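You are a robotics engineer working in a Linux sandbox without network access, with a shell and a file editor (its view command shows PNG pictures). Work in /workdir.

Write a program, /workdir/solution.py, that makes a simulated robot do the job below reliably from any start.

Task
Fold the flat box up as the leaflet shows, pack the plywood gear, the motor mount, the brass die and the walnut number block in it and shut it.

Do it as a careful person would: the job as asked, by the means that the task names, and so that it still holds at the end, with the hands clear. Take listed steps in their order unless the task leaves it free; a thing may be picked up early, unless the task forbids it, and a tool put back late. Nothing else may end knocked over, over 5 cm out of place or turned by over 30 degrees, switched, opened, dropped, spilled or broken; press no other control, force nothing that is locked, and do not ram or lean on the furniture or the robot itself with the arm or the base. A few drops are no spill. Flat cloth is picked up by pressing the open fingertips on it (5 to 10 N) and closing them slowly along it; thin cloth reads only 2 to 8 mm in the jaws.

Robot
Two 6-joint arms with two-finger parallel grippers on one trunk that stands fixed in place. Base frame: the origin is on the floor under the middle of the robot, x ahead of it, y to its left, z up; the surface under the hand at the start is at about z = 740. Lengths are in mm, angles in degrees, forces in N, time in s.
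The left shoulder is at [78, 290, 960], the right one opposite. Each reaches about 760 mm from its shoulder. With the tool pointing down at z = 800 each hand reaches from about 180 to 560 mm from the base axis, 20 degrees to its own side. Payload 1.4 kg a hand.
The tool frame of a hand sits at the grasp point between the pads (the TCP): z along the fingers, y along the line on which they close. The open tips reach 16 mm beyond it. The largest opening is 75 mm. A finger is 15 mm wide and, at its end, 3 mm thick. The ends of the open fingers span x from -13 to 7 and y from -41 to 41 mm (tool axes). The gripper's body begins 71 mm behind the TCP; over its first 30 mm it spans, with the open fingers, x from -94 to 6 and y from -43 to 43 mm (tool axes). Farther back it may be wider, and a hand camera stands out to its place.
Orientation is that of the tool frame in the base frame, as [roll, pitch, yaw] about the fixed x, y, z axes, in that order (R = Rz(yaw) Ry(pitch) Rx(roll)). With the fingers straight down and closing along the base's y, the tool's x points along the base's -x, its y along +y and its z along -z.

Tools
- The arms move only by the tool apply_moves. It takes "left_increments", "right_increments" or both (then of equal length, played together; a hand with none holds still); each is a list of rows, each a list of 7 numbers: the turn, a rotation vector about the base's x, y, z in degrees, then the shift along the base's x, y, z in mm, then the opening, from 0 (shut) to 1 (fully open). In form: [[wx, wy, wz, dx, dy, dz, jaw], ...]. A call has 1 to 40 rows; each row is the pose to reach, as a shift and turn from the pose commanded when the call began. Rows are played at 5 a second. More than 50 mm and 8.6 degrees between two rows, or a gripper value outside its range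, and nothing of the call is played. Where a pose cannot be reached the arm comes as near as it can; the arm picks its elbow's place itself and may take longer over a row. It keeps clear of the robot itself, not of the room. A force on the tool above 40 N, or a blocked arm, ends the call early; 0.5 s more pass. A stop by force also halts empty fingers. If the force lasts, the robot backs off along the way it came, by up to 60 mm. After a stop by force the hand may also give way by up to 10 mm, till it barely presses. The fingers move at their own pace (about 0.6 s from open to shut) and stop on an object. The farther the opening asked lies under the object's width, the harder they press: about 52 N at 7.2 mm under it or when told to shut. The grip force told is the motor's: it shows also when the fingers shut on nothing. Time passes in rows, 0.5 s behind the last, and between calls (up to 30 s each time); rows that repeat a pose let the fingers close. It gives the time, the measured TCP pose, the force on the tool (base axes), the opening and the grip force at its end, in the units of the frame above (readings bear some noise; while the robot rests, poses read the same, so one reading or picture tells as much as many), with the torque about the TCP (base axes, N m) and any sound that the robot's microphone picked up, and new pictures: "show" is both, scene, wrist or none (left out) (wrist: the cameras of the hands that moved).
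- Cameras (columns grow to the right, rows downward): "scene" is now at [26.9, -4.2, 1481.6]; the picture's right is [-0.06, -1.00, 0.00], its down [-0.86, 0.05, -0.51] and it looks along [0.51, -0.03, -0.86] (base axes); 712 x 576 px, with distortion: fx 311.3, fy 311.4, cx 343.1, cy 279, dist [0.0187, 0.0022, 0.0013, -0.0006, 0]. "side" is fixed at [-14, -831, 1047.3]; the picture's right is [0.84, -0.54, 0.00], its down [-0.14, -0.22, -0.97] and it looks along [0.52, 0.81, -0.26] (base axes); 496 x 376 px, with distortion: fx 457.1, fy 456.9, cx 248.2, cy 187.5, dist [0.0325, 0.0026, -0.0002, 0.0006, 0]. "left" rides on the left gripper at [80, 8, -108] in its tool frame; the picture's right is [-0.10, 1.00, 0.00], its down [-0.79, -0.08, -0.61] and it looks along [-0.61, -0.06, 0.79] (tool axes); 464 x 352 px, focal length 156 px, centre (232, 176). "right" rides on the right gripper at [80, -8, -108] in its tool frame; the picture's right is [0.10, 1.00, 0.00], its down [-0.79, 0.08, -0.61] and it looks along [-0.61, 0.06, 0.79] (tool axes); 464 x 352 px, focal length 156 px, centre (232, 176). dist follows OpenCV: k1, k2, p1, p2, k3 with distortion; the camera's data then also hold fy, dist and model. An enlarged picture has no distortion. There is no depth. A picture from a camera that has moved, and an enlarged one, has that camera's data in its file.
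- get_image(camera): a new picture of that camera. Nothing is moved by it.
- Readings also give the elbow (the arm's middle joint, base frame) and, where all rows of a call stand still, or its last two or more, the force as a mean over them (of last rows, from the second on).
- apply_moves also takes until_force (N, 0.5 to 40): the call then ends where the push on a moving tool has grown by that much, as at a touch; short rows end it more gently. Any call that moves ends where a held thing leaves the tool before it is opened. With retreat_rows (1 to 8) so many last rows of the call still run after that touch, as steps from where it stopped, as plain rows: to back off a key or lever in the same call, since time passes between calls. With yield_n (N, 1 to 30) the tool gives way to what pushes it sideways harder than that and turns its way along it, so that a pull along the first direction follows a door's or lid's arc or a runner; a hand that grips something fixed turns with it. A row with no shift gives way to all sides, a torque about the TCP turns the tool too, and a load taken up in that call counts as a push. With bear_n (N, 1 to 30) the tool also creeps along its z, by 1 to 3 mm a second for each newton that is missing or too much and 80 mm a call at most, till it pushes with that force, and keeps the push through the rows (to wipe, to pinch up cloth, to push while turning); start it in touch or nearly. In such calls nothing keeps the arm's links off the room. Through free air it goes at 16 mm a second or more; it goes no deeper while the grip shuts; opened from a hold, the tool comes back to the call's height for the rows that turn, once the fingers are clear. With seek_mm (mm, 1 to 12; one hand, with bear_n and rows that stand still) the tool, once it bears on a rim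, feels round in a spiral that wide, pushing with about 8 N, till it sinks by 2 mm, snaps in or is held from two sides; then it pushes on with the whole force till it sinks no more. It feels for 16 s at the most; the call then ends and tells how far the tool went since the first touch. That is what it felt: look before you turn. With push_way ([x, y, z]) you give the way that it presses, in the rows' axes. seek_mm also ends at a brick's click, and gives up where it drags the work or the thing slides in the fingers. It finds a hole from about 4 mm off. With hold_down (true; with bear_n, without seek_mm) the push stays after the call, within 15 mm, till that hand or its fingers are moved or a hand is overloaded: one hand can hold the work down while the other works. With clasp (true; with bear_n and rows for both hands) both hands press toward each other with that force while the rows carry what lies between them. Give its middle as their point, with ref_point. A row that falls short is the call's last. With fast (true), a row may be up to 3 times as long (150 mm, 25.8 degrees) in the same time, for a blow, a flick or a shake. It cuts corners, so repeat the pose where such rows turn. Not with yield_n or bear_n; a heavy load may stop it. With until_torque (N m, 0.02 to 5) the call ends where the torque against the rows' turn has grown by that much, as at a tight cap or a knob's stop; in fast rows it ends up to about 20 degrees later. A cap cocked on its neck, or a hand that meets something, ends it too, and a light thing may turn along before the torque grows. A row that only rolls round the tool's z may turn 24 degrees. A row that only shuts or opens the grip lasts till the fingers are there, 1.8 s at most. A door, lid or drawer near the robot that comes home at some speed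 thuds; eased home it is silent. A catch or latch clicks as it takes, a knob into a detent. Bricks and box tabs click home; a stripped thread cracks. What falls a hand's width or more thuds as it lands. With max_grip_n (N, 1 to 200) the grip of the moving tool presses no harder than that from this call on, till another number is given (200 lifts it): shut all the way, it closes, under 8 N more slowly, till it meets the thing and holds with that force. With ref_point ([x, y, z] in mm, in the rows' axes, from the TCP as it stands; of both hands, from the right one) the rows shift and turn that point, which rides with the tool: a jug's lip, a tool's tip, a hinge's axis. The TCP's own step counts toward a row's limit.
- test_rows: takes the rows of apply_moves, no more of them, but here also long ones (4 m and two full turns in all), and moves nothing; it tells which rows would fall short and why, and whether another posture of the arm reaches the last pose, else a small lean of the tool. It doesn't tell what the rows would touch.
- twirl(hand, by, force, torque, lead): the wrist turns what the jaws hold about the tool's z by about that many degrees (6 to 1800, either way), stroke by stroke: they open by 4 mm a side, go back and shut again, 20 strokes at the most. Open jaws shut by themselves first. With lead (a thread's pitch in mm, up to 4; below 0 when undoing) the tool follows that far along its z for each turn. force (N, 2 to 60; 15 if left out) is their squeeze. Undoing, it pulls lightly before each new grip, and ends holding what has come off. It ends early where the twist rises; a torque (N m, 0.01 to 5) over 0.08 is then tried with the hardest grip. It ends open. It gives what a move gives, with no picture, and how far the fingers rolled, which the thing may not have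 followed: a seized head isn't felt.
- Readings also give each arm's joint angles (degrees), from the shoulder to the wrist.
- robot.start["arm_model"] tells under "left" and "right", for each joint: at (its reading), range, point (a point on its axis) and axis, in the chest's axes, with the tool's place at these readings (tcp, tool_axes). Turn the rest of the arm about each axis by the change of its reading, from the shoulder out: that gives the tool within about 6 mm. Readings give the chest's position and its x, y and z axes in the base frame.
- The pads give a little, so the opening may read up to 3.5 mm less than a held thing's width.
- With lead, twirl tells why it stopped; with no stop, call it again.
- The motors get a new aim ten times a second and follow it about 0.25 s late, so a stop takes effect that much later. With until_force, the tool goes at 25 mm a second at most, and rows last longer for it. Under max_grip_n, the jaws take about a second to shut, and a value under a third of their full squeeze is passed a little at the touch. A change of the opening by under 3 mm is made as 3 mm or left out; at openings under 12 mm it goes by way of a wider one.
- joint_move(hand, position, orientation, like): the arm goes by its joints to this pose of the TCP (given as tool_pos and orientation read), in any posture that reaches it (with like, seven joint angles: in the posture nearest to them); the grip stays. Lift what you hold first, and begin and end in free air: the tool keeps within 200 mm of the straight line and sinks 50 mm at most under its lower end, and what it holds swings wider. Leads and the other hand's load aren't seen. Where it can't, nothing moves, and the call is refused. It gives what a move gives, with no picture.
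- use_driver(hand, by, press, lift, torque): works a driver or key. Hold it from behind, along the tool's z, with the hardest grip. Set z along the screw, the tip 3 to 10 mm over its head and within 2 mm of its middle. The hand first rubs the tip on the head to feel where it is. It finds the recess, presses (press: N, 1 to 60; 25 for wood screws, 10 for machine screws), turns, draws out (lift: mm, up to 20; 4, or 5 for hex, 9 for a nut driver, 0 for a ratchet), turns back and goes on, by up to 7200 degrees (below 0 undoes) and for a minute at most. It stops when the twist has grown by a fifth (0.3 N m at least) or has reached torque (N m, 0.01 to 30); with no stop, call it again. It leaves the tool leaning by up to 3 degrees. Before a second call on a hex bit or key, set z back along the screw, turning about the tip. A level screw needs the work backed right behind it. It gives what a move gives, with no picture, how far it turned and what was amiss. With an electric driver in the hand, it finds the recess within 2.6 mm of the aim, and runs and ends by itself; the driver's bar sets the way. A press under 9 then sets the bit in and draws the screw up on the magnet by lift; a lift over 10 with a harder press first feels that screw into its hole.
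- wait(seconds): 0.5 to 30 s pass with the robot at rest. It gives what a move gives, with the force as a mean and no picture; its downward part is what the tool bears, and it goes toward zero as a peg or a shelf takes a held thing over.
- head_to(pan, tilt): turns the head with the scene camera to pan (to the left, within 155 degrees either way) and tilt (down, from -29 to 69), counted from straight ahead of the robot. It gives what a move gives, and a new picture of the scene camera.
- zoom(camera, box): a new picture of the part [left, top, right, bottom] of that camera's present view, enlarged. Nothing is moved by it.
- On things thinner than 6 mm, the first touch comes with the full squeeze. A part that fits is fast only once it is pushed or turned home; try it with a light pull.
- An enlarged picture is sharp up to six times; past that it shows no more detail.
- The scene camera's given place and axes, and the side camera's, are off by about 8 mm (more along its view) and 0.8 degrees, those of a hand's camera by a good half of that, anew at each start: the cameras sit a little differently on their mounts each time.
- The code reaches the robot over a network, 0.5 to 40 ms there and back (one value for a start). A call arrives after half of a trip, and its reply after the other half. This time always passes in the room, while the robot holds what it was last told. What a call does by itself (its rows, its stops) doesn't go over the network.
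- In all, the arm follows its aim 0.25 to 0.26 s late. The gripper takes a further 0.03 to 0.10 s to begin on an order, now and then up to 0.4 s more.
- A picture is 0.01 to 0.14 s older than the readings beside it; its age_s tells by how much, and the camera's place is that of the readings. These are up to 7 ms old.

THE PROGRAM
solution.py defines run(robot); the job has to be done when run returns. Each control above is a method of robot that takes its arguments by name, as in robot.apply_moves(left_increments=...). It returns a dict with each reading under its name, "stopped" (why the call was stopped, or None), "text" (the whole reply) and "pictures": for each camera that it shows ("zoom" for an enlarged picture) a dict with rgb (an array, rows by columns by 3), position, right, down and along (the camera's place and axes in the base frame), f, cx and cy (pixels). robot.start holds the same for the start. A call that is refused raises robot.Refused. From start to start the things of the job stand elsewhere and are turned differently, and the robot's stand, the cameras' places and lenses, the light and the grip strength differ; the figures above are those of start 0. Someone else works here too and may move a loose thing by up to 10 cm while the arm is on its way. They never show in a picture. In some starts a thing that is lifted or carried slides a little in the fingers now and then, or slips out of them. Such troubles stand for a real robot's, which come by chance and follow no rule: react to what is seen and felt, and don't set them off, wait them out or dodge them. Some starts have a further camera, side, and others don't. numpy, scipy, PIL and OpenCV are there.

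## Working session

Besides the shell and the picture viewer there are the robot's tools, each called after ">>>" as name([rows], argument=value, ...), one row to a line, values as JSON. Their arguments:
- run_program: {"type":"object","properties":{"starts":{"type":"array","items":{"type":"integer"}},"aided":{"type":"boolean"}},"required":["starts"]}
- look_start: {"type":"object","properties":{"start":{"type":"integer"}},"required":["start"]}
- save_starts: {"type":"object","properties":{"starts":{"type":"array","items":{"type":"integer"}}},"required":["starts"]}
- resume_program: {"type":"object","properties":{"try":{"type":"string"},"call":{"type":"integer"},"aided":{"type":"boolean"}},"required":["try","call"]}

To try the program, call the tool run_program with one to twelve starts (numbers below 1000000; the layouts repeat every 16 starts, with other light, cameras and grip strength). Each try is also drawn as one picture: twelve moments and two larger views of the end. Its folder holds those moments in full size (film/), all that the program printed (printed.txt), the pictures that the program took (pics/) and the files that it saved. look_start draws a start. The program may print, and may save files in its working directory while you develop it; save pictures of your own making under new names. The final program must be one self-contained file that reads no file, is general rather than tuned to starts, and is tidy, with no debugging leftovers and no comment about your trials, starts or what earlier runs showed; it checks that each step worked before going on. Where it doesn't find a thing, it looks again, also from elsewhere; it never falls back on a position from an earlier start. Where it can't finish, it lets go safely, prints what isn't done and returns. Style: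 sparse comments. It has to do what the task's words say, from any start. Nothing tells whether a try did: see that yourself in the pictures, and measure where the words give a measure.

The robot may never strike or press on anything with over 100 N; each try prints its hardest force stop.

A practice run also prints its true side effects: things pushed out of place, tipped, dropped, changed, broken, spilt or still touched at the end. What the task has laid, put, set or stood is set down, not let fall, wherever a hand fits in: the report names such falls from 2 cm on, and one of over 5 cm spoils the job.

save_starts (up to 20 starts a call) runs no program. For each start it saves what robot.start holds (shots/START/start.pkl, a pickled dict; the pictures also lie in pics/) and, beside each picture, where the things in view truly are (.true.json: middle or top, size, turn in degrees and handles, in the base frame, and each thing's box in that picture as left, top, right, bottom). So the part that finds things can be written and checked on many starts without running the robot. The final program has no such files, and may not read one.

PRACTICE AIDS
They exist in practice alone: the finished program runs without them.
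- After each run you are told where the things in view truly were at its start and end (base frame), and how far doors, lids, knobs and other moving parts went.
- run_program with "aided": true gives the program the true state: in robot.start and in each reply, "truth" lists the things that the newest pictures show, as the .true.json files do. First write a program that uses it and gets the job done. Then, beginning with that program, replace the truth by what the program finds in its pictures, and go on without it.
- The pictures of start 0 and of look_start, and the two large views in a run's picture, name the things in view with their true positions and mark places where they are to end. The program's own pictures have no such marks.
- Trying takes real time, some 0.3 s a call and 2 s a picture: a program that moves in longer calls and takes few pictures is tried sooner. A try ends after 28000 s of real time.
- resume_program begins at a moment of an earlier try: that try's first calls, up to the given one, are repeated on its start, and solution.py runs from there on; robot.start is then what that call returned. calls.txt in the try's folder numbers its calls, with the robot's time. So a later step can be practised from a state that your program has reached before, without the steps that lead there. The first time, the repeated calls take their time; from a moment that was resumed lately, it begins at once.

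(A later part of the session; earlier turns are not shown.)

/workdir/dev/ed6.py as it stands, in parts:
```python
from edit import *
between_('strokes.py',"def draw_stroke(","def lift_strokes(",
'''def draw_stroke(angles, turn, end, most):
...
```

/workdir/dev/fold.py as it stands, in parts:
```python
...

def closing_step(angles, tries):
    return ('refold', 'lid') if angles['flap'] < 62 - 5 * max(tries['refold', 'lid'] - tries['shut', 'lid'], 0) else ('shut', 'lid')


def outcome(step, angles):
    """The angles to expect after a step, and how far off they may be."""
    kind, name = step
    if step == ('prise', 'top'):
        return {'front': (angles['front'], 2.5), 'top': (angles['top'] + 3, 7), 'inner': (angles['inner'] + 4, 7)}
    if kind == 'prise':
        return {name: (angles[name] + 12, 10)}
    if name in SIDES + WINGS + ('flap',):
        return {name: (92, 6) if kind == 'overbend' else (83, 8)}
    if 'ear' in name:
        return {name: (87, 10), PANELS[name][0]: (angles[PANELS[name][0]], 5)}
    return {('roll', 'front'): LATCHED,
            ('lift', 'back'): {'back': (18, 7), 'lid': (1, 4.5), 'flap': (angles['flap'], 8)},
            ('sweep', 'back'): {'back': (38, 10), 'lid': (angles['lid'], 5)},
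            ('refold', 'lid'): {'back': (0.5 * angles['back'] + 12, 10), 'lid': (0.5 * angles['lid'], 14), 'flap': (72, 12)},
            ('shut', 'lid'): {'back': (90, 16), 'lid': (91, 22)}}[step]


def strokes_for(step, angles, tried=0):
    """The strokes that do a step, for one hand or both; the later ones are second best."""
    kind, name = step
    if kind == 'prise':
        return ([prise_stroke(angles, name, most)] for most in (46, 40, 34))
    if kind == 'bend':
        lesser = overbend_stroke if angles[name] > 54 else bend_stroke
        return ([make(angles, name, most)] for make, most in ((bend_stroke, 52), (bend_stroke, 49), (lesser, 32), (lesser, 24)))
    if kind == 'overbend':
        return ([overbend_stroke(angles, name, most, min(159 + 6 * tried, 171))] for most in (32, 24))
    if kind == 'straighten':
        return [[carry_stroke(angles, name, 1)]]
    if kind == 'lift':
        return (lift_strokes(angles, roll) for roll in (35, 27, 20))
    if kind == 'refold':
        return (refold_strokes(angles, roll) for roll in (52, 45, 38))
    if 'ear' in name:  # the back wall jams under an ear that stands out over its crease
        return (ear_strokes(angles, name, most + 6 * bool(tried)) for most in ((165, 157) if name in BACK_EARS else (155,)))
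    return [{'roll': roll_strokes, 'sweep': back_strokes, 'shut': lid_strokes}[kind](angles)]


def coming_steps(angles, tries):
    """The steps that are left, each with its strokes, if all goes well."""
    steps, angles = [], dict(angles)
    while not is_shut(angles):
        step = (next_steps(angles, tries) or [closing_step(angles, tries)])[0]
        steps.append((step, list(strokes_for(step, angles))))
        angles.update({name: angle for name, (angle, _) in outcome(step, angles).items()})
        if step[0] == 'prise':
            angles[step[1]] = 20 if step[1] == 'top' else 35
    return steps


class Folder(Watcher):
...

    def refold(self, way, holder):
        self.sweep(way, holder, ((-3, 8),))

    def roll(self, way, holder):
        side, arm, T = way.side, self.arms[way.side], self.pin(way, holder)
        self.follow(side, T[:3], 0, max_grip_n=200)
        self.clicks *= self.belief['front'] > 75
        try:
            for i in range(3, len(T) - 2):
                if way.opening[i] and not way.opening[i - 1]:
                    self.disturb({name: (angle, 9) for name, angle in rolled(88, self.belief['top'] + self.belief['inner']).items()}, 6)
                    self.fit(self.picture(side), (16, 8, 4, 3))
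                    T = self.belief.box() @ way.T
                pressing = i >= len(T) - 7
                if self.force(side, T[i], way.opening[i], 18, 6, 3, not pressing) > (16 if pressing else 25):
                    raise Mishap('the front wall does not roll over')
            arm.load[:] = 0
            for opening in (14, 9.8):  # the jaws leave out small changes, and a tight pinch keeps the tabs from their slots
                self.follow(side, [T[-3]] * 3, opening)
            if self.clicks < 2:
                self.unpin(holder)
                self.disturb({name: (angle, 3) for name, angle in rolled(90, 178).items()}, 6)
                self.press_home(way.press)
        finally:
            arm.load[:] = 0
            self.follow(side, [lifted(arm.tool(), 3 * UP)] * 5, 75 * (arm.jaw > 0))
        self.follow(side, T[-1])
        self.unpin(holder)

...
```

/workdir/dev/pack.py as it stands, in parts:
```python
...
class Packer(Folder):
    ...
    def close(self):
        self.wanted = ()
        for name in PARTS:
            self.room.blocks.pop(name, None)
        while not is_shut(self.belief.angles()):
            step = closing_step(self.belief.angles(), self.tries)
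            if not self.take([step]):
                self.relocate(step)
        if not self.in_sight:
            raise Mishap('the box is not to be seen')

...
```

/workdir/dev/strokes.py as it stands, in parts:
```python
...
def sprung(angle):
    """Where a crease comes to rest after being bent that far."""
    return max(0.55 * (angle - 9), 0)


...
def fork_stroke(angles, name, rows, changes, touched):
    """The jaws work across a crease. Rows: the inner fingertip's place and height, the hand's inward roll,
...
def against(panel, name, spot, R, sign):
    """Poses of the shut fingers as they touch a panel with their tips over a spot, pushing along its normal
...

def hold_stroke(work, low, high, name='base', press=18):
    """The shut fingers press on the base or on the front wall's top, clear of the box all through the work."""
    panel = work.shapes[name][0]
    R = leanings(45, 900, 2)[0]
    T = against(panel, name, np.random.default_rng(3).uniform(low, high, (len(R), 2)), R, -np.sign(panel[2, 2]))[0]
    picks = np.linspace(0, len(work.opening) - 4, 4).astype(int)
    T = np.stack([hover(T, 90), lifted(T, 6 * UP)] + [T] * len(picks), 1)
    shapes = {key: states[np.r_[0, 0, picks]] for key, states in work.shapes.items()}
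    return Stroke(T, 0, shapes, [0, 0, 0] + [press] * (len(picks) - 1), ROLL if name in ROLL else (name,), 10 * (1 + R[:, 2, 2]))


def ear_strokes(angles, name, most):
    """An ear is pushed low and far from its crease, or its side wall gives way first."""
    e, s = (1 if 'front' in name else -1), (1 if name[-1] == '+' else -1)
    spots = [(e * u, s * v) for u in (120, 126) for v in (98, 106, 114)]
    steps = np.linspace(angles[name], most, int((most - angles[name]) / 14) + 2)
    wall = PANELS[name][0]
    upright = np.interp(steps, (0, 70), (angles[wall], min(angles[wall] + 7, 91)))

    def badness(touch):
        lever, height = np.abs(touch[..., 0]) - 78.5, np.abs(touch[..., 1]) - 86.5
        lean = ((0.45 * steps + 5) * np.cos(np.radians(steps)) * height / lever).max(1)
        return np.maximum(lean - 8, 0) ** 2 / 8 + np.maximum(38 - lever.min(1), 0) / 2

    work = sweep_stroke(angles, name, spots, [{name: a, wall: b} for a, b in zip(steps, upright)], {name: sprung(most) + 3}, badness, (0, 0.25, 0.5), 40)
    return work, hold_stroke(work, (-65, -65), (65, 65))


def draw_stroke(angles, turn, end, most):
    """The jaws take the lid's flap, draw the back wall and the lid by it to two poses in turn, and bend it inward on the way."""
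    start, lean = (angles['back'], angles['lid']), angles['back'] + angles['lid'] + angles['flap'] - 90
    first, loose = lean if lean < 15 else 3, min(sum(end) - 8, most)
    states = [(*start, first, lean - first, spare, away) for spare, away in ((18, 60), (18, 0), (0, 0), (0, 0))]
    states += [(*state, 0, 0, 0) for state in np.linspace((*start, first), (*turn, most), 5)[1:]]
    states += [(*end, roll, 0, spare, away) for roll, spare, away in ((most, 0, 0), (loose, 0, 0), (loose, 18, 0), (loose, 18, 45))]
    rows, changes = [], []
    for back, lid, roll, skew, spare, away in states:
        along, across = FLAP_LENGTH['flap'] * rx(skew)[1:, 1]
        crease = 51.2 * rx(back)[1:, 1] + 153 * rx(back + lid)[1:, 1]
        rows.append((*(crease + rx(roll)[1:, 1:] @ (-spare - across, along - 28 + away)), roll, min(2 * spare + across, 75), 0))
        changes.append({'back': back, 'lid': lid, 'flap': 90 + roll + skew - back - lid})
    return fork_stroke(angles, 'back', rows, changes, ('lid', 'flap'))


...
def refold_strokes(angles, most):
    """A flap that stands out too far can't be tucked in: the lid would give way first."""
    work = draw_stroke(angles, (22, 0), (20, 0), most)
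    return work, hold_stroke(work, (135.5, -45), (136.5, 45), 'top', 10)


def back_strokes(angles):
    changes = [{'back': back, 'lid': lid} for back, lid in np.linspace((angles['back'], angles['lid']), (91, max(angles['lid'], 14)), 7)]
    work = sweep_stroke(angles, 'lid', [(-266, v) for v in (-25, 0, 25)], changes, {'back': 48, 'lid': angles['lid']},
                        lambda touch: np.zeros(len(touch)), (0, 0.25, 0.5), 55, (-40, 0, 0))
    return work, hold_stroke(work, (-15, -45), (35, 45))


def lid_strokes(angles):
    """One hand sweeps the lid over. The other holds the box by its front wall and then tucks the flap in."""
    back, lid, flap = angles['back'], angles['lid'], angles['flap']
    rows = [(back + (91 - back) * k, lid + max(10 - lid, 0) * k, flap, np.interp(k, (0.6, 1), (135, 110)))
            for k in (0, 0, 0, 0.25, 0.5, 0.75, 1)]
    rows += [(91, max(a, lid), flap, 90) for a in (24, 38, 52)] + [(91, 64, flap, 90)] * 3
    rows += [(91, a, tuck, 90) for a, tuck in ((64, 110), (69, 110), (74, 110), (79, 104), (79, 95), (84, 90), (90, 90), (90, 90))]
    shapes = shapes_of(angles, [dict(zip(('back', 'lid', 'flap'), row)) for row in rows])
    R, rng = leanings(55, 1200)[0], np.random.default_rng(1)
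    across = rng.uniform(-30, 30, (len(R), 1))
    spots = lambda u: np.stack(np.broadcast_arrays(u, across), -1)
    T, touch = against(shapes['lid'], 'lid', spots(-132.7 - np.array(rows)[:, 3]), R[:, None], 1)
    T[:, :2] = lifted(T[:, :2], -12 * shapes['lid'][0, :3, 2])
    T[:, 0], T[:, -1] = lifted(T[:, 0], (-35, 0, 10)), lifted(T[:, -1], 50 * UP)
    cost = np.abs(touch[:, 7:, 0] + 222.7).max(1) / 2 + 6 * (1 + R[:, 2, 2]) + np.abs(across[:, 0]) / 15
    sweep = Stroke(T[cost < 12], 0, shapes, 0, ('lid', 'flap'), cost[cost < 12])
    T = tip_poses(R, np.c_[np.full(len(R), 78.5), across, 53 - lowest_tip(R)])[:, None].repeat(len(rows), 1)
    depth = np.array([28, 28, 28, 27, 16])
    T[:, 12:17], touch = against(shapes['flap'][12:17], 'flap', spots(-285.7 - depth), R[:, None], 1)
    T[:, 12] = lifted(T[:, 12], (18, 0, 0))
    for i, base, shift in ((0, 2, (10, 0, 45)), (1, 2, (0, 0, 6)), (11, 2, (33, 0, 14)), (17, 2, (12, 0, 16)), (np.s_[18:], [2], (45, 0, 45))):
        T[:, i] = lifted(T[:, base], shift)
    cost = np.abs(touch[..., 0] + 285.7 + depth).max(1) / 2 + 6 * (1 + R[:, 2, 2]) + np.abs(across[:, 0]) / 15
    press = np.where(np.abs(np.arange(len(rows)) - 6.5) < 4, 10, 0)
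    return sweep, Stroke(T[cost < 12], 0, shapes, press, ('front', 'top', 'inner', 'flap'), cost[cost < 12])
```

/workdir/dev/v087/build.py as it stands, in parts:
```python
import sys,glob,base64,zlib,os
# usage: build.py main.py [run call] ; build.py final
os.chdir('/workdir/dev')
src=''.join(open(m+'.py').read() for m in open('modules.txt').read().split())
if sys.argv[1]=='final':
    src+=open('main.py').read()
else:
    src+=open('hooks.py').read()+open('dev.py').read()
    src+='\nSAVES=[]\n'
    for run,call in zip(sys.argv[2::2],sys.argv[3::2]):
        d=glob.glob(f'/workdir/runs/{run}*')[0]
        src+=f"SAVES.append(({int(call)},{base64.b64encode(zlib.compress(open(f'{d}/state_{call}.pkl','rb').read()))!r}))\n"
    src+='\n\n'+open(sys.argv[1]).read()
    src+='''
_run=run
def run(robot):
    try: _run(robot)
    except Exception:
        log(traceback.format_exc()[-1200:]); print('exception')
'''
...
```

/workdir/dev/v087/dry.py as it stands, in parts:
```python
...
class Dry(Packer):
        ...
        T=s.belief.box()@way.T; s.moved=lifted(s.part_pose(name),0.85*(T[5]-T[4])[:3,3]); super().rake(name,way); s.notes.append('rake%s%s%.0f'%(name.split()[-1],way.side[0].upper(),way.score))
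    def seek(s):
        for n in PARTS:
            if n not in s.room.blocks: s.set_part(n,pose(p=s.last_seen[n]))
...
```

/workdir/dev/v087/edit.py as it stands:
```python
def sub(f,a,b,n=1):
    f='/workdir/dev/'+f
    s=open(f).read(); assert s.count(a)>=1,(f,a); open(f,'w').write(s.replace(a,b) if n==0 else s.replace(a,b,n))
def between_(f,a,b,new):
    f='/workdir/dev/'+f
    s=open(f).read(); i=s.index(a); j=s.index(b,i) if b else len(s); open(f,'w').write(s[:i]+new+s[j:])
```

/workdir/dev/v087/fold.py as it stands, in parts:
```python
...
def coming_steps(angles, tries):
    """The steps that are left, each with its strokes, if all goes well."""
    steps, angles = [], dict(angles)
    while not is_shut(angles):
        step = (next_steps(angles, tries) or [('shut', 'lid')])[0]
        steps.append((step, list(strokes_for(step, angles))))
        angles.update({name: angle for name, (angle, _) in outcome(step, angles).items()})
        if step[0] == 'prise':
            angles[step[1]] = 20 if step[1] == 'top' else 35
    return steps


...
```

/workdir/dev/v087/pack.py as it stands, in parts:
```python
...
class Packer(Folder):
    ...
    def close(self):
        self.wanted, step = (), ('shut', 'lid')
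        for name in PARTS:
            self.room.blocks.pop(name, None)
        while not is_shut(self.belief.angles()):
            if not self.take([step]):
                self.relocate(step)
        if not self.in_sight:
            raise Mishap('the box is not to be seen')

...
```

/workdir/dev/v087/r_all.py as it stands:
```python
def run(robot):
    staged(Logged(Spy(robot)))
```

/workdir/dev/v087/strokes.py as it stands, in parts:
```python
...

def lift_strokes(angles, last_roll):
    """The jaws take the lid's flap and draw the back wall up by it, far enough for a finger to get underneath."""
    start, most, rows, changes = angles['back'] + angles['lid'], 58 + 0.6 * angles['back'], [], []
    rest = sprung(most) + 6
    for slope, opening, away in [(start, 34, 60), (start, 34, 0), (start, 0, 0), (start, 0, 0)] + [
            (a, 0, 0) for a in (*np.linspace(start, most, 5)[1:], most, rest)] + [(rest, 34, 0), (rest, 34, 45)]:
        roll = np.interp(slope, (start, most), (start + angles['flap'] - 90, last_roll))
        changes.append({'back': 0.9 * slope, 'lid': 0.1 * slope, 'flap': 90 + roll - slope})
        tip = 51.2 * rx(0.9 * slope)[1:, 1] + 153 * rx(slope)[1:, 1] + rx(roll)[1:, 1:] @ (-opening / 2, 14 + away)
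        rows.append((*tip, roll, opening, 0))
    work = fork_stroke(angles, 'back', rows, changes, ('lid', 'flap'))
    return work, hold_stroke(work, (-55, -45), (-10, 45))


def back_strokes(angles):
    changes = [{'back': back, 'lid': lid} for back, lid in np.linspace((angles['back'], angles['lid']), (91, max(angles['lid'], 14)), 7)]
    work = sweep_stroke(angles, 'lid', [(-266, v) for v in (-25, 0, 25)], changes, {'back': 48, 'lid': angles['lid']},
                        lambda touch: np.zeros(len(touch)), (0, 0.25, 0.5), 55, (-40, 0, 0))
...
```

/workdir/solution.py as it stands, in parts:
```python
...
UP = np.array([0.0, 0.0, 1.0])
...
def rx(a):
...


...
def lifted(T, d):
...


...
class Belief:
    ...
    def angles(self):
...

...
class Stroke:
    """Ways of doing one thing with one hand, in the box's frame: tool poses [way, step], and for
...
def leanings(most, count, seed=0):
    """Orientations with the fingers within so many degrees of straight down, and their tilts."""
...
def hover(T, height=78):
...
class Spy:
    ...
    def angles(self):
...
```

```bash
cd /workdir/dev; export OMP_NUM_THREADS=1 OPENBLAS_NUM_THREADS=1; cat > ed7.py <<'E'
from edit import *
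between_('strokes.py',"def draw_stroke(","def back_strokes(",
'''def lift_strokes(angles, last_roll):
    """The jaws take the lid's flap and draw the back wall up by it, far enough for a finger to get underneath.
    That opens the flap, so they bend it inward again as they let the lid down."""
    start, most, rows, changes = angles['back'] + angles['lid'], 58 + 0.6 * angles['back'], [], []
    first, low = start + angles['flap'] - 90, sprung(most) - 4
    loose = min(low - 8, last_roll)
    states = [(start, first, opening, away) for opening, away in ((34, 60), (34, 0), (0, 0), (0, 0))]
    states += [(slope, roll, 0, 0) for slope, roll in np.linspace((start, first), (most, last_roll), 5)[1:]]
    for slope, roll, opening, away in states + [(low, last_roll, 0, 0), (low, loose, 0, 0), (low, loose, 34, 0), (low, loose, 34, 45)]:
        changes.append({'back': 0.9 * slope, 'lid': 0.1 * slope, 'flap': 90 + roll - slope})
        tip = 51.2 * rx(0.9 * slope)[1:, 1] + 153 * rx(slope)[1:, 1] + rx(roll)[1:, 1:] @ (-opening / 2, 14 + away)
        rows.append((*tip, roll, opening, 0))
    work = fork_stroke(angles, 'back', rows, changes, ('lid', 'flap'))
    return work, hold_stroke(work, (-55, -45), (-10, 45))


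''')
between_('strokes.py',"def hold_stroke(","def ear_strokes(",
'''def hold_stroke(work, low, high, press=18):
    """The shut fingers pin the base, clear of the box all through the work."""
    R = leanings(45, 900, 2)[0]
    T = against(np.eye(4), 'base', np.random.default_rng(3).uniform(low, high, (len(R), 2)), R, -1)[0]
    picks = np.linspace(0, len(work.opening) - 4, 4).astype(int)
    T = np.stack([hover(T, 90), lifted(T, 6 * UP)] + [T] * len(picks), 1)
    shapes = {key: states[np.r_[0, 0, picks]] for key, states in work.shapes.items()}
    return Stroke(T, 0, shapes, [0, 0, 0] + [press] * (len(picks) - 1), ('base',), 10 * (1 + R[:, 2, 2]))


''')
between_('fold.py',"def closing_step(","def outcome(","")
sub('fold.py',"""            ('refold', 'lid'): {'back': (0.5 * angles['back'] + 12, 10), 'lid': (0.5 * angles['lid'], 14), 'flap': (72, 12)},
""","")
sub('fold.py',"""    if kind == 'refold':
        return (refold_strokes(angles, roll) for roll in (52, 45, 38))
""","")
sub('fold.py',"or [closing_step(angles, tries)])[0]","or [('shut', 'lid')])[0]")
between_('fold.py',"    def refold(self","    def roll(self","")
sub('pack.py',"""        self.wanted = ()
""","""        self.wanted, step = (), ('shut', 'lid')
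""")
sub('pack.py',"""            step = closing_step(self.belief.angles(), self.tries)
""","")
E
python3 ed7.py; python3 build.py final; diff final_v3.py ../solution.py | head -230; python3 lg.py 086_start89 | sed -n 28,72p | cut -c1-170
```

```text
1140,1142c1140,1141
<             spare = np.minimum(self.slack(balls), box_slack(balls, boxes, keen=0.7)) - 9
<             spare = np.minimum(spare, np.minimum(arms_gap(balls, other), body_gap(balls)) - 18 - berth)
<             spare = np.minimum(spare, 2 * (balls[..., IS_TIP, 2].min(-1) - TABLE_Z - 25))
---
>             spare = [self.slack(balls) - 9, box_slack(balls, boxes, keen=0.7) - 9, arms_gap(balls, other) - 18 - berth,
>                      body_gap(balls) - 18 - berth, 2 * (balls[..., IS_TIP, 2].min(-1) - TABLE_Z - 25), 4 * (joint_room(q) - 3)]
1145,1146c1144,1145
<                 spare = np.minimum(spare, np.minimum(self.gap(load), card_gap(load, boxes)) - 42)
<             return np.minimum(spare, 4 * (joint_room(q) - 3))
---
>                 spare += [self.gap(load) - 42, card_gap(load, boxes) - 42]
>             return np.stack(spare, -1)
1152c1151
<             floors = [least + 2 * np.maximum(np.abs(q - end).max(1) - 9, 0) for end, least in zip((start, goal), ends)]
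---
>             floors = [least + 2 * np.maximum(np.abs(q - end).max(1, keepdims=True) - 9, 0) for end, least in zip((start, goal), ends)]
1158c1157
<         raised = [many_ik(side, lifted(fk(side, q), (0, 0, z))) for q in (start, goal) for z in (40, 90)]
---
>         raised = [many_ik(side, lifted(fk(side, q), (0, 0, z))) for q in (start, goal) for z in (40, 90, 150)]
1161c1160
<         stops = stops[slack(stops) > 4]
---
>         stops = stops[slack(stops).min(1) > 4]
1212c1211
<                 path += [fk(side, q) for q in np.linspace(a, b, n + 1)[1:]]
---
>                 path += [fk(side, q) for q in (*np.linspace(a, b, n + 1)[1:], b)]
1214c1213
<                 self.play({side: path + path[-1:]}, {side: opening / 75}, free=True)
---
>                 self.play({side: path}, {side: opening / 75}, free=True)
1373,1379c1372,1378
<     def close_up(self, points):
<         """The scene camera's picture, enlarged round these points."""
<         px = self.wide.project(points)
<         middle = np.clip((px.min(0) + px.max(0)) / 2, 0, self.wide.size)
<         half = np.array(self.wide.size) * np.clip((np.ptp(px, axis=0) / self.wide.size).max() * 0.58, 1 / 12, 0.5)
<         middle = np.clip(middle, half, self.wide.size - half)
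<         return self.zoomed('scene', np.r_[middle - half, middle + half])
---
>     def close_up(self, view, points):
>         """A camera's present view, enlarged round these points."""
>         px = view.project(points)
>         middle = np.clip((px.min(0) + px.max(0)) / 2, 0, view.size)
>         half = np.array(view.size) * np.clip((np.ptp(px, axis=0) / view.size).max() * 0.58, 1 / 12, 0.5)
>         middle = np.clip(middle, half, view.size - half)
>         return self.zoomed(view.name, np.r_[middle - half, middle + half])
1414c1413
<             view = self.close_up(rim_points(self.belief.panels(), PANELS)[0][0]) if name == 'scene' else self.picture(name)
---
>             view = self.close_up(self.wide, rim_points(self.belief.panels(), PANELS)[0][0]) if name == 'scene' else self.picture(name)
1547a1547,1549
>     def spot_closely(self, name, view, near, span):
>         return self.spot(name, self.close_up(view, near + vec(span, span, 0) * [[0.8], [-0.8]]), near, span)
> 
1762,1764c1764,1765
< def hold_stroke(work, low, high, name='base', press=18):
<     """The shut fingers pin a panel that lies on the table, clear of the box all through the work."""
<     panel = work.shapes[name][0]
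---
> def hold_stroke(work, low, high, press=18):
>     """The shut fingers pin the base, clear of the box all through the work."""
1766c1767
<     T = against(panel, name, np.random.default_rng(3).uniform(low, high, (len(R), 2)), R, -1)[0]
---
>     T = against(np.eye(4), 'base', np.random.default_rng(3).uniform(low, high, (len(R), 2)), R, -1)[0]
1770c1771
<     return Stroke(T, 0, shapes, [0, 0, 0] + [press] * (len(picks) - 1), (name,), 10 * (1 + R[:, 2, 2]))
---
>     return Stroke(T, 0, shapes, [0, 0, 0] + [press] * (len(picks) - 1), ('base',), 10 * (1 + R[:, 2, 2]))
1791c1792,1793
<     """The jaws take the lid's flap and draw the back wall up by it, far enough for a finger to get underneath."""
---
>     """The jaws take the lid's flap and draw the back wall up by it, far enough for a finger to get underneath.
>     That opens the flap, so they bend it inward again as they let the lid down."""
1793,1796c1795,1799
<     rest = sprung(most) + 6
<     for slope, opening, away in [(start, 34, 60), (start, 34, 0), (start, 0, 0), (start, 0, 0)] + [
<             (a, 0, 0) for a in (*np.linspace(start, most, 5)[1:], most, rest)] + [(rest, 34, 0), (rest, 34, 45)]:
<         roll = np.interp(slope, (start, most), (start + angles['flap'] - 90, last_roll))
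---
>     first, low = start + angles['flap'] - 90, sprung(most) - 4
>     loose = min(low - 8, last_roll)
>     states = [(start, first, opening, away) for opening, away in ((34, 60), (34, 0), (0, 0), (0, 0))]
>     states += [(slope, roll, 0, 0) for slope, roll in np.linspace((start, first), (most, last_roll), 5)[1:]]
>     for slope, roll, opening, away in states + [(low, last_roll, 0, 0), (low, loose, 0, 0), (low, loose, 34, 0), (low, loose, 34, 45)]:
1830,1831c1833,1834
<     T[:, 12] = lifted(T[:, 12], (12, 0, 0))
<     for i, base, shift in ((0, 2, (10, 0, 45)), (1, 2, (0, 0, 6)), (11, 2, (22, 0, 14)), (17, 2, (12, 0, 16)), (np.s_[18:], [2], (45, 0, 45))):
---
>     T[:, 12] = lifted(T[:, 12], (18, 0, 0))
>     for i, base, shift in ((0, 2, (10, 0, 45)), (1, 2, (0, 0, 6)), (11, 2, (33, 0, 14)), (17, 2, (12, 0, 16)), (np.s_[18:], [2], (45, 0, 45))):
1998,2002c2001,2008
<     def sweep(self, way, holder, seconds=5, mm=14):
<         T = self.pin(way, holder)
<         self.follow(way.side, T[:-3], way.opening[:-3], mm=mm, max_grip_n=200)
<         self.robot.wait(seconds=seconds)
<         self.follow(way.side, T[-3:], way.opening[-3:], mm=mm)
---
>     def sweep(self, way, holder, rests=((-3, 5),), mm=14):
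>         """Does a stroke while the other hand pins the box, with rests (before which step, how long) for the creases to set."""
>         T, done = self.pin(way, holder), 0
>         for step, seconds in rests:
>             self.follow(way.side, T[done:step], way.opening[done:step], mm=mm, max_grip_n=200)
>             self.robot.wait(seconds=seconds)
>             done = step
>         self.follow(way.side, T[done:], way.opening[done:], mm=mm)
2006c2012
<         self.sweep(way, holder, 2, 20)
---
>         self.sweep(way, holder, ((-4, 2), (-3, 3)), 20)
2066a2073
>         self.follow(side, T[9::-1], 0, mm=25)
2202c2209
<                 or self.spot(name, self.close_up(place + vec(120, 120, 0) * [[1], [-1]]), place, 110)):
---
>                 or self.spot_closely(name, self.wide, place, 130)):
2275a2283,2284
>             if name not in self.room.blocks:
>                 self.spot(name, self.picture(way.side), self.last_seen[name], 130)
2281,2282c2290,2291
<         """Looks for the parts that are missing, with the arms in other places each time."""
<         for turn in range(8):
---
>         """Looks for the parts that are missing, in the box and where they were, with the arms in other places each time."""
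>         for turn in range(11):
2284,2288c2293,2295
<             for name in PARTS:
<                 for near in (self.belief.box()[:3, 3], self.last_seen.get(name, vec(600, 0, TABLE_Z))):
<                     if name not in self.room.blocks and turn:
<                         self.spot(name, self.close_up(near + vec(170, 170, 0) * [[1], [-1]]), near, 220)
<             missing = [name for name in PARTS if name not in self.room.blocks]
---
>             places = {name: (self.last_seen.get(name, vec(600, 50, TABLE_Z)), self.belief.box()[:3, 3]) for name in PARTS}
>             missing = [name for name in PARTS if name not in self.room.blocks
>                        and not (turn and any(self.spot_closely(name, self.wide, near, 220) for near in places[name]))]
2291,2293c2298,2302
<             side = self.glance(apply(inv(self.belief.box()), self.last_seen.get(missing[0], vec(550, 100, TABLE_Z))) * (turn % 4 > 1)) if turn % 2 else None
<             if side:
<                 self.spot(missing[0], self.picture(side), self.arms[side].tool()[:3, 3], 250)
---
>             name, near = missing[0], places[missing[0]][turn // 2 % 2]
>             if side := turn % 2 and self.glance(apply(inv(self.belief.box()), near)):
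>                 view = self.picture(side)
>                 if not self.spot(name, view, near, 250):
>                     self.spot_closely(name, view, near, 110)
2297c2306
<         raise Trouble('the %s is not to be seen' % missing[0])
---
>         raise Trouble('the %s is not to be seen' % name)
2307a2317
>         cost += 5 * ~self.wide.inside(self.wide.project(spots), 45)
286 t638 s285 straighten side- R 16 16 m289 g0 top 7/1! inner 10/17! s- 84/84
292 t646 s291 roll front L -3 5 >> 364 heard: click, click >> 367 L hand : row 6 (row 6: the arm would meet the other arm; short by 13.0 mm and 0.0 degrees) MISHAP a pose
376 t737 s375 prise flap R 14 14 m381 g0 flap 25/26
384 t752 s383 prise flap R 13 13 m389 g0 flap 49/49
392 t764 s391 bend flap R 14 14 m397 g0 flap 84/84
400 t785 s399 prise wing- R 14 14 m405 g1 w- 17/18
410 t805 s409 prise wing- R 14 14 m415 g0 s- 88/89 w- 35/34
418 t820 s417 bend wing- R 14 6 m423 g0 w- 72/72
426 t840 s425 overbend wing- R 16 12 m432 g0 w- 92/92
435 t869 no way for [ prise wing+ ]
435 t869 relocate prise wing+  places 7s [(80, 6), (79, 6), (79, 6), (79, 6)]
436 t869 s435 carry [ 400. -100.] 80.0 R 16 27 m442 g0
445 t898 s444 prise wing+ R 14 14 >> 449 stop r 2 (R hand): 40 N MISHAP stop r 2 (R hand): 40 N ['prise'] m451 g1 front 89/90 top 76/79 flap 93/84!
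457 t916 s456 prise wing+ R 13 13 m462 g1 flap 86/84 w+ 28/27 w- 93/92
467 t936 s466 prise wing+ R 13 13 m472 g0 flap 97/84! w+ 49/48
475 t952 s474 bend wing+ R 16 8 m480 g0 flap 97/83! s+ 91/90 w+ 73/71
483 t973 s482 overbend wing+ R 16 16 m488 g0 flap 97/83! w+ 86/86
491 t994 s490 overbend wing+ R 16 16 m496 g0 flap 99/83! w+ 92/91
499 t1015 s498 lift back R 10 25 m509 g0 back 12/14 lid 3/-1! flap 80/79 w+ 93/91
512 t1044 s511 sweep back R 3 15 x517 R x518 scene locF x517 R MISHAP the is not as it was ['sweep', 'pin', 'arrive'] m522 g0 front 90/90 back 5/14! lid -2/-3 flap 25/23 
525 t1067 s524 prise flap R 11 11 m530 g0 top 75/79! back 7/14! flap 41/40
533 t1085 s532 bend flap R 11 7 m538 g0 back 8/14! flap 71/71
541 t1106 s540 lift back R 11 27 m550 g0 back 16/18 lid 3/-1 flap 66/67
553 t1132 s552 sweep back R 6 16 m562 g0 back 40/90!
564 t1168 pack
565 t1168 transfer block L 12 11 True @567 L block [434. 78.] e4,-6,-3 @576 L block [362. -71.] e2,-6,-1
577 t1190 transfer mount R 12 14 True @579 R mount [ 265. -684.] e-9,-5,-1 @589 R mount [428. -77.] e3,-9,0
590 t1220 transfer die R 10 16 True @592 R die [ 534. -220.] e0,-12,0 @601 R die [ 423. -136.] e1,-8,0
602 t1242 transfer gear R 3 8 True @604 R gear [580. -82.] e-1,-11,0 @613 R gear no
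615 t1264 s614 shut lid R 13 27 m641 g0 back 87/90 lid 93/92 flap 31/88! w+ 68/91! s- 91/90 w- 84/92!
643 t1317 finished
end 1330.7 { s+ : 90 front : 90 fe+ : 90 top : 79 back : 88 inner : 100 be+ : 90 s- : 90 fe- : 90 be- : 89 flap : 88 lid : 92 w+ : 91 w- : 92} 
```

```bash
cd /workdir/dev; export OMP_NUM_THREADS=1 OPENBLAS_NUM_THREADS=1; python3 - <<'E'
from edit import *
sub('strokes.py',"first, low = start + angles['flap'] - 90, sprung(most) - 4","first, low = start + min(angles['flap'], 86) - 90, sprung(most) - 4")
sub('strokes.py',"back, lid, flap = angles['back'], angles['lid'], angles['flap']","back, lid, flap = angles['back'], angles['lid'], min(angles['flap'], 86)")
E
sed -i 's/def seek(s):/def spot_closely(s,*a): return True\n    def seek(s):/' dry.py
(timeout 280 python3 dry.py 11 7 > /tmp/d1.txt 2>&1 &); timeout 280 python3 dry.py 8 2 10 2>&1 | cut -c1-400; sleep 5; cut -c1-400 /tmp/d1.txt; python3 build.py r_all.py
```

```text
== 8 [ 261.   62. -262.]
   ('none of', [('prise', 'side+')]) 0s 58
   places 22s [(198, 19), (197, 19), (197, 19), (196, 19)]
   ('none of', [('prise', 'top')]) 0s 121
   places 21s [(175, 17), (174, 17), (173, 17), (172, 17)]
   prL15 beL8 beL4 CARRYR13(400,-60,80) prR8 beR5 beR4 prL-3 swR31 swR26 swL31 swL20 roL6 prR16 beR14 prR14 beR8 beR16 prR16 beR13 beR16 liR23 swR19 pkL13/12 pkL9/10 pkL10/7 pkL5/3 shR27
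   robot 589 s, 186 calls, cpu 65 s
== 2 [ 268. -203.   70.]
   ('none of', [('prise', 'side+')]) 0s 56
   places 58s [(110, 10), (108, 10), (108, 10), (107, 10)]
   ('none of', [('prise', 'wing+')]) 0s 390
   places 7s [(80, 6), (79, 6), (79, 6), (68, 6)]
   prR14 beR8 beR3 gearR9>(534,-84) blockL-16>(506,-154) CARRYR15(360,-60,74) prR8 beR7 beR7 prL-1 swR10 swR25 swL31 swL23 roL7 prR12 beR13 prR15 beR12 beR15 CARRYL16(400,-20,74) prR9 beR8 beR16 liR20 swR17 pkR8/16 pkR8/13 pkL-12/12 pkL1/-5 shR27
   robot 634 s, 212 calls, cpu 89 s
== 10 [ 323. -173.   48.]
   ('none of', [('bend', 'side+')]) 0s 52
   places 46s [(186, 18), (184, 18), (183, 18), (98, 9)]
   ('none of', [('prise', 'top')]) 0s 144
   places 42s [(173, 17), (171, 17), (168, 17), (167, 17)]
   prR11 prR15 beR14 gearR5>(548,-210) rakemountR18 rakeblockL16 CARRYR15(400,-80,68) beR7 beR6 prL-4 swR28 swR25 swL31 swL15 roL10 prR15 beR11 prR2 beR2 beR15 prR15 beR13 beR16 liR11 swR16 pkR7/16 pkR8/11 pkR-5/5 pkL-8/3 shR27
   robot 596 s, 201 calls, cpu 116 s
== 11 [ 455. -164.   59.]
   places 26s [(171, 17), (169, 17), (168, 17), (168, 17)]
   ('none of', [('roll', 'front')]) 0s 209
   places 13s [(134, 12), (131, 12), (129, 12), (127, 12)]
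   prR9 beR6 beR4 prR10 beR9 dieL14>(464,196) CARRYR16(400,-80,80) prL-4 swR31 swR26 swL31 swL22 CARRYR16(400,-100,80) roL8 prR16 beR14 prR13 beR8 beR16 prR16 beR13 beR16 liR25 swR16 pkL12/11 pkL11/7 pkL7/8 pkL7/6 shR27
   robot 581 s, 195 calls, cpu 60 s
== 7 [ 292. -309.   25.]
   ('none of', [('bend', 'side+')]) 0s 52
   places 97s [(189, 18), (187, 18), (100, 9), (70, 6)]
   prR11 prR14 beR4 rakegearR8 CARRYR16(380,-140,80) beR7 beR7 prR-1 swR30 swR25 swL31 swL22 roL13 prR13 beR14 prR3 beR3 beR16 prR15 beR12 beR15 liR26 swR18 pkR7/16 pkR-11/12 gearR-7>(562,-140) pkR8/13 mountR-13>(548,-126) pkR2/10 shR27
   robot 618 s, 203 calls, cpu 122 s
```

>>> run_program(starts=[121,115,117,123,124,126,138,116,114,118,120,125], aided=true)

```text
start 121: the program ran to its end; ended at 1301 s after 640 calls; force stops 1, the hardest at 40 N; side effects: none; picture: runs/089_start121/film.png
truly, at the start (base frame, mm): flat box middle [325.0, -293.0, 741.0], turned 150.0 degrees; plywood gear middle [581.0, -71.0, 749.0], turned -157.0 degrees; flat box inside top [324.0, -294.0, 743.0], turned 150.0 degrees; motor mount middle [381.0, 7.0, 748.0], turned 97.0 degrees; brass die middle [502.0, -111.0, 748.0], turned -49.0 degrees; walnut number block middle [472.0, -35.0, 749.0], turned 153.0 degrees; flat box right front ear middle [280.0, -144.0, 741.0], turned to -0.0 degrees (shut 90.0, open 0.0); flat box right side middle [227.0, -237.0, 741.0], turned to 0.0 degrees (shut 90.0, open 0.0); flat box front wall middle [378.0, -199.0, 741.0], turned to -0.0 degrees (shut 90.0, open 0.0); flat box back wall middle [272.0, -386.0, 741.0], turned to -0.0 degrees (shut 90.0, open 0.0); flat box wall top middle [392.0, -174.0, 741.0], turned to -0.0 degrees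 (shut 90.0, open 0.0); flat box right back ear middle [175.0, -330.0, 741.0], turned to 0.0 degrees (shut 90.0, open 0.0); flat box inner wall middle [406.0, -150.0, 741.0], turned to -0.0 degrees (shut 90.0, open 0.0); flat box left side middle [422.0, -348.0, 741.0], turned to 0.0 degrees (shut 90.0, open 0.0); flat box left front ear middle [475.0, -254.0, 741.0], turned to -0.0 degrees (shut 90.0, open 0.0); flat box left back ear middle [370.0, -441.0, 741.0], turned to 0.0 degrees (shut 90.0, open 0.0)
truly, at the end (base frame, mm): flat box middle [395.0, -92.0, 741.0], turned 173.0 degrees; plywood gear middle [362.0, -125.0, 752.0], turned -134.0 degrees; flat box inside top [394.0, -94.0, 743.0], turned 173.0 degrees; motor mount middle [430.0, -69.0, 751.0], turned -5.0 degrees; brass die middle [426.0, -131.0, 751.0], turned -85.0 degrees; walnut number block middle [359.0, -65.0, 752.0], turned 173.0 degrees; flat box back wall middle [385.0, -174.0, 767.0], turned to 87.3 degrees (shut 90.0, open 0.0); flat box left back ear middle [443.0, -177.0, 767.0], turned to 89.4 degrees (shut 90.0, open 0.0); flat box right back ear middle [328.0, -163.0, 767.0], turned to 89.7 degrees (shut 90.0, open 0.0); box leaflet middle [541.0, -501.0, 873.0], turned -121.0 degrees; flat box lid middle [394.0, -99.0, 796.0], turned to 90.1 degrees (shut 90.0, open 0.0); flat box left lid wing middle [475.0, -105.0, 776.0], turned to 92.6 degrees (shut 90.0, open 0.0); flat box right lid wing middle [313.0, -85.0, 776.0], turned to 90.8 degrees (shut 90.0, open 0.0); flat box left side middle [481.0, -102.0, 767.0], turned to 89.5 degrees (shut 90.0, open 0.0); flat box right side middle [309.0, -82.0, 767.0], turned to 89.9 degrees (shut 90.0, open 0.0); flat box wall top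 middle [404.0, -14.0, 793.0], turned to 78.7 degrees (shut 90.0, open 0.0)
truly, parts that move: flat box right front ear turns from 90 (shut) to 0 (open) degrees: -0 at the start, -1.2 to 144.7 on the way, 89.6 at the end; flat box right side turns from 90 (shut) to 0 (open) degrees: 0 at the start, 0 to 134.9 on the way, 89.9 at the end; flat box front wall turns from 90 (shut) to 0 (open) degrees: -0 at the start, -0.2 to 95 on the way, 89.6 at the end; flat box back wall turns from 90 (shut) to 0 (open) degrees: -0 at the start, -0.3 to 90.5 on the way, 87.3 at the end; flat box wall top turns from 90 (shut) to 0 (open) degrees: -0 at the start, -0.1 to 79.9 on the way, 78.7 at the end; flat box right back ear turns from 90 (shut) to 0 (open) degrees: 0 at the start, -1.2 to 160.2 on the way, 89.7 at the end; flat box inner wall turns from 90 (shut) to 0 (open) degrees: -0 at the start, -0.1 to 122.9 on the way, 100.3 at the end; flat box left side turns from 90 (shut) to 0 (open) degrees: 0 at the start, 0 to 140.9 on the way, 89.5 at the end
finished

start 115: the program ran to its end; ended at 1337 s after 635 calls; force stops 3, the hardest at 40 N; side effects: none; picture: runs/089_start115/film.png
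truly, at the start (base frame, mm): flat box middle [339.0, -207.0, 741.0], turned 147.0 degrees; plywood gear middle [324.0, 53.0, 749.0], turned 179.0 degrees; flat box inside top [338.0, -208.0, 743.0], turned 147.0 degrees; motor mount middle [415.0, 25.0, 748.0], turned -49.0 degrees; brass die middle [557.0, -60.0, 748.0], turned -3.0 degrees; walnut number block middle [527.0, 32.0, 749.0], turned 70.0 degrees; flat box right front ear middle [305.0, -55.0, 741.0], turned to -0.0 degrees (shut 90.0, open 0.0); flat box back wall middle [280.0, -296.0, 741.0], turned to -0.0 degrees (shut 90.0, open 0.0); flat box left back ear middle [374.0, -357.0, 741.0], turned to 0.0 degrees (shut 90.0, open 0.0); flat box left side middle [433.0, -268.0, 741.0], turned to 0.0 degrees (shut 90.0, open 0.0); flat box right side middle [245.0, -145.0, 741.0], turned to 0.0 degrees (shut 90.0, open 0.0); flat box inner wall middle [430.0, -69.0, 741.0], turned to -0.0 degrees (shut 90.0, open 0.0); flat box wall top middle [414.0, -93.0, 741.0], turned to -0.0 degrees (shut 90.0, open 0.0); flat box front wall middle [398.0, -117.0, 741.0], turned to -0.0 degrees (shut 90.0, open 0.0); flat box right back ear middle [187.0, -234.0, 741.0], turned to 0.0 degrees (shut 90.0, open 0.0); flat box lid middle [224.0, -382.0, 741.0], turned to 0.0 degrees (shut 90.0, open 0.0)
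truly, at the end (base frame, mm): flat box middle [399.0, -52.0, 741.0], turned 165.0 degrees; plywood gear middle [423.0, -95.0, 752.0], turned 48.0 degrees; flat box inside top [399.0, -54.0, 743.0], turned 165.0 degrees; motor mount middle [367.0, -19.0, 751.0], turned -14.0 degrees; brass die middle [356.0, -78.0, 751.0], turned -38.0 degrees; walnut number block middle [439.0, -43.0, 752.0], turned -16.0 degrees; box leaflet middle [525.0, -443.0, 873.0], turned -128.0 degrees; flat box left back ear middle [435.0, -142.0, 767.0], turned to 92.6 degrees (shut 90.0, open 0.0); flat box back wall middle [378.0, -132.0, 767.0], turned to 87.8 degrees (shut 90.0, open 0.0); flat box right back ear middle [323.0, -112.0, 767.0], turned to 92.5 degrees (shut 90.0, open 0.0); flat box lid middle [397.0, -59.0, 793.0], turned to 91.5 degrees (shut 90.0, open 0.0); flat box left lid wing middle [476.0, -76.0, 774.0], turned to 94.6 degrees (shut 90.0, open 0.0); flat box left side middle [483.0, -75.0, 767.0], turned to 89.8 degrees (shut 90.0, open 0.0); flat box right lid wing middle [320.0, -35.0, 774.0], turned to 93.1 degrees (shut 90.0, open 0.0); flat box right side middle [316.0, -30.0, 767.0], turned to 89.7 degrees (shut 90.0, open 0.0); flat box wall top middle [420.0, 24.0, 793.0], turned to 78.3 degrees (shut 90.0, open 0.0)
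truly, parts that move: flat box right front ear turns from 90 (shut) to 0 (open) degrees: -0 at the start, -8.1 to 146.1 on the way, 89.6 at the end; flat box back wall turns from 90 (shut) to 0 (open) degrees: -0 at the start, -0.2 to 90.6 on the way, 87.8 at the end; flat box left back ear turns from 90 (shut) to 0 (open) degrees: 0 at the start, -12.5 to 169.7 on the way, 92.6 at the end; flat box left side turns from 90 (shut) to 0 (open) degrees: 0 at the start, 0 to 142.1 on the way, 89.8 at the end; flat box right side turns from 90 (shut) to 0 (open) degrees: 0 at the start, 0 to 140.1 on the way, 89.7 at the end; flat box inner wall turns from 90 (shut) to 0 (open) degrees: -0 at the start, -0.1 to 122.9 on the way, 100.8 at the end; flat box wall top turns from 90 (shut) to 0 (open) degrees: -0 at the start, -1.5 to 79.7 on the way, 78.3 at the end; flat box front wall turns from 90 (shut) to 0 (open) degrees: -0 at the start, -1.2 to 92.7 on the way, 89.6 at the end
finished

start 117: the program ran to its end; ended at 1098 s after 533 calls; force stops 1, the hardest at 40 N; side effects: none; picture: runs/089_start117/film.png
truly, at the start (base frame, mm): flat box middle [392.0, -136.0, 741.0], turned 124.0 degrees; plywood gear middle [508.0, 93.0, 749.0], turned 35.0 degrees; flat box inside top [390.0, -137.0, 743.0], turned 124.0 degrees; motor mount middle [684.0, 187.0, 748.0], turned 57.0 degrees; brass die middle [739.0, 56.0, 748.0], turned -24.0 degrees; walnut number block middle [600.0, 122.0, 749.0], turned 131.0 degrees; flat box right front ear middle [419.0, 17.0, 741.0], turned to -0.0 degrees (shut 90.0, open 0.0); flat box back wall middle [302.0, -195.0, 741.0], turned to -0.0 degrees (shut 90.0, open 0.0); flat box right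 back ear middle [241.0, -102.0, 741.0], turned to 0.0 degrees (shut 90.0, open 0.0); flat box right side middle [329.0, -43.0, 741.0], turned to 0.0 degrees (shut 90.0, open 0.0); carriage middle [559.0, 198.0, 754.0], turned -124.0 degrees; flat box lid middle [218.0, -252.0, 741.0], turned to 0.0 degrees (shut 90.0, open 0.0); flat box right lid wing middle [158.0, -169.0, 741.0], turned to 0.0 degrees (shut 90.0, open 0.0); flat box left back ear middle [365.0, -288.0, 741.0], turned to 0.0 degrees (shut 90.0, open 0.0); flat box left side middle [454.0, -229.0, 741.0], turned to 0.0 degrees (shut 90.0, open 0.0); flat box front wall middle [481.0, -76.0, 741.0], turned to -0.0 degrees (shut 90.0, open 0.0)
truly, at the end (base frame, mm): flat box middle [388.0, -8.0, 741.0], turned 174.0 degrees; plywood gear middle [344.0, -36.0, 752.0], turned 107.0 degrees; flat box inside top [387.0, -10.0, 743.0], turned 174.0 degrees; motor mount middle [361.0, 20.0, 751.0], turned -7.0 degrees; brass die middle [425.0, 5.0, 751.0], turned -101.0 degrees; walnut number block middle [417.0, -54.0, 752.0], turned 173.0 degrees; box leaflet middle [546.0, -364.0, 873.0], turned -144.0 degrees; flat box back wall middle [378.0, -90.0, 767.0], turned to 87.6 degrees (shut 90.0, open 0.0); flat box left back ear middle [437.0, -93.0, 767.0], turned to 89.5 degrees (shut 90.0, open 0.0); flat box wall top middle [396.0, 70.0, 793.0], turned to 79.4 degrees (shut 90.0, open 0.0); carriage middle [559.0, 198.0, 754.0], turned -124.0 degrees; flat box right back ear middle [321.0, -80.0, 767.0], turned to 89.6 degrees (shut 90.0, open 0.0); flat box right front ear middle [339.0, 76.0, 767.0], turned to 89.6 degrees (shut 90.0, open 0.0); flat box front wall middle [397.0, 73.0, 767.0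], turned to 89.5 degrees (shut 90.0, open 0.0); flat box inner wall middle [396.0, 66.0, 769.0], turned to 99.6 degrees (shut 90.0, open 0.0); flat box lid flap middle [395.0, 62.0, 768.0], turned to 86.1 degrees (shut 90.0, open 0.0)
truly, parts that move: flat box right front ear turns from 90 (shut) to 0 (open) degrees: -0 at the start, -11.3 to 144.7 on the way, 89.6 at the end; flat box back wall turns from 90 (shut) to 0 (open) degrees: -0 at the start, -0.2 to 90.5 on the way, 87.6 at the end; flat box right back ear turns from 90 (shut) to 0 (open) degrees: 0 at the start, -11.3 to 155.8 on the way, 89.6 at the end; flat box right side turns from 90 (shut) to 0 (open) degrees: 0 at the start, 0 to 140.1 on the way, 89.7 at the end; flat box lid turns from 90 (shut) to 0 (open) degrees: 0 at the start, -0.6 to 94.1 on the way, 93.7 at the end; flat box right lid wing turns from 90 (shut) to 0 (open) degrees: 0 at the start, 0 to 154.2 on the way, 91.2 at the end; flat box left back ear turns from 90 (shut) to 0 (open) degrees: 0 at the start, -10.1 to 144.5 on the way, 89.5 at the end; flat box left side turns from 90 (shut) to 0 (open) degrees: 0 at the start, 0 to 140.9 on the way, 89.7 at the end
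finished

start 123: the program ran to its end; ended at 1057 s after 516 calls; force stops 0; side effects: none; picture: runs/089_start123/film.png
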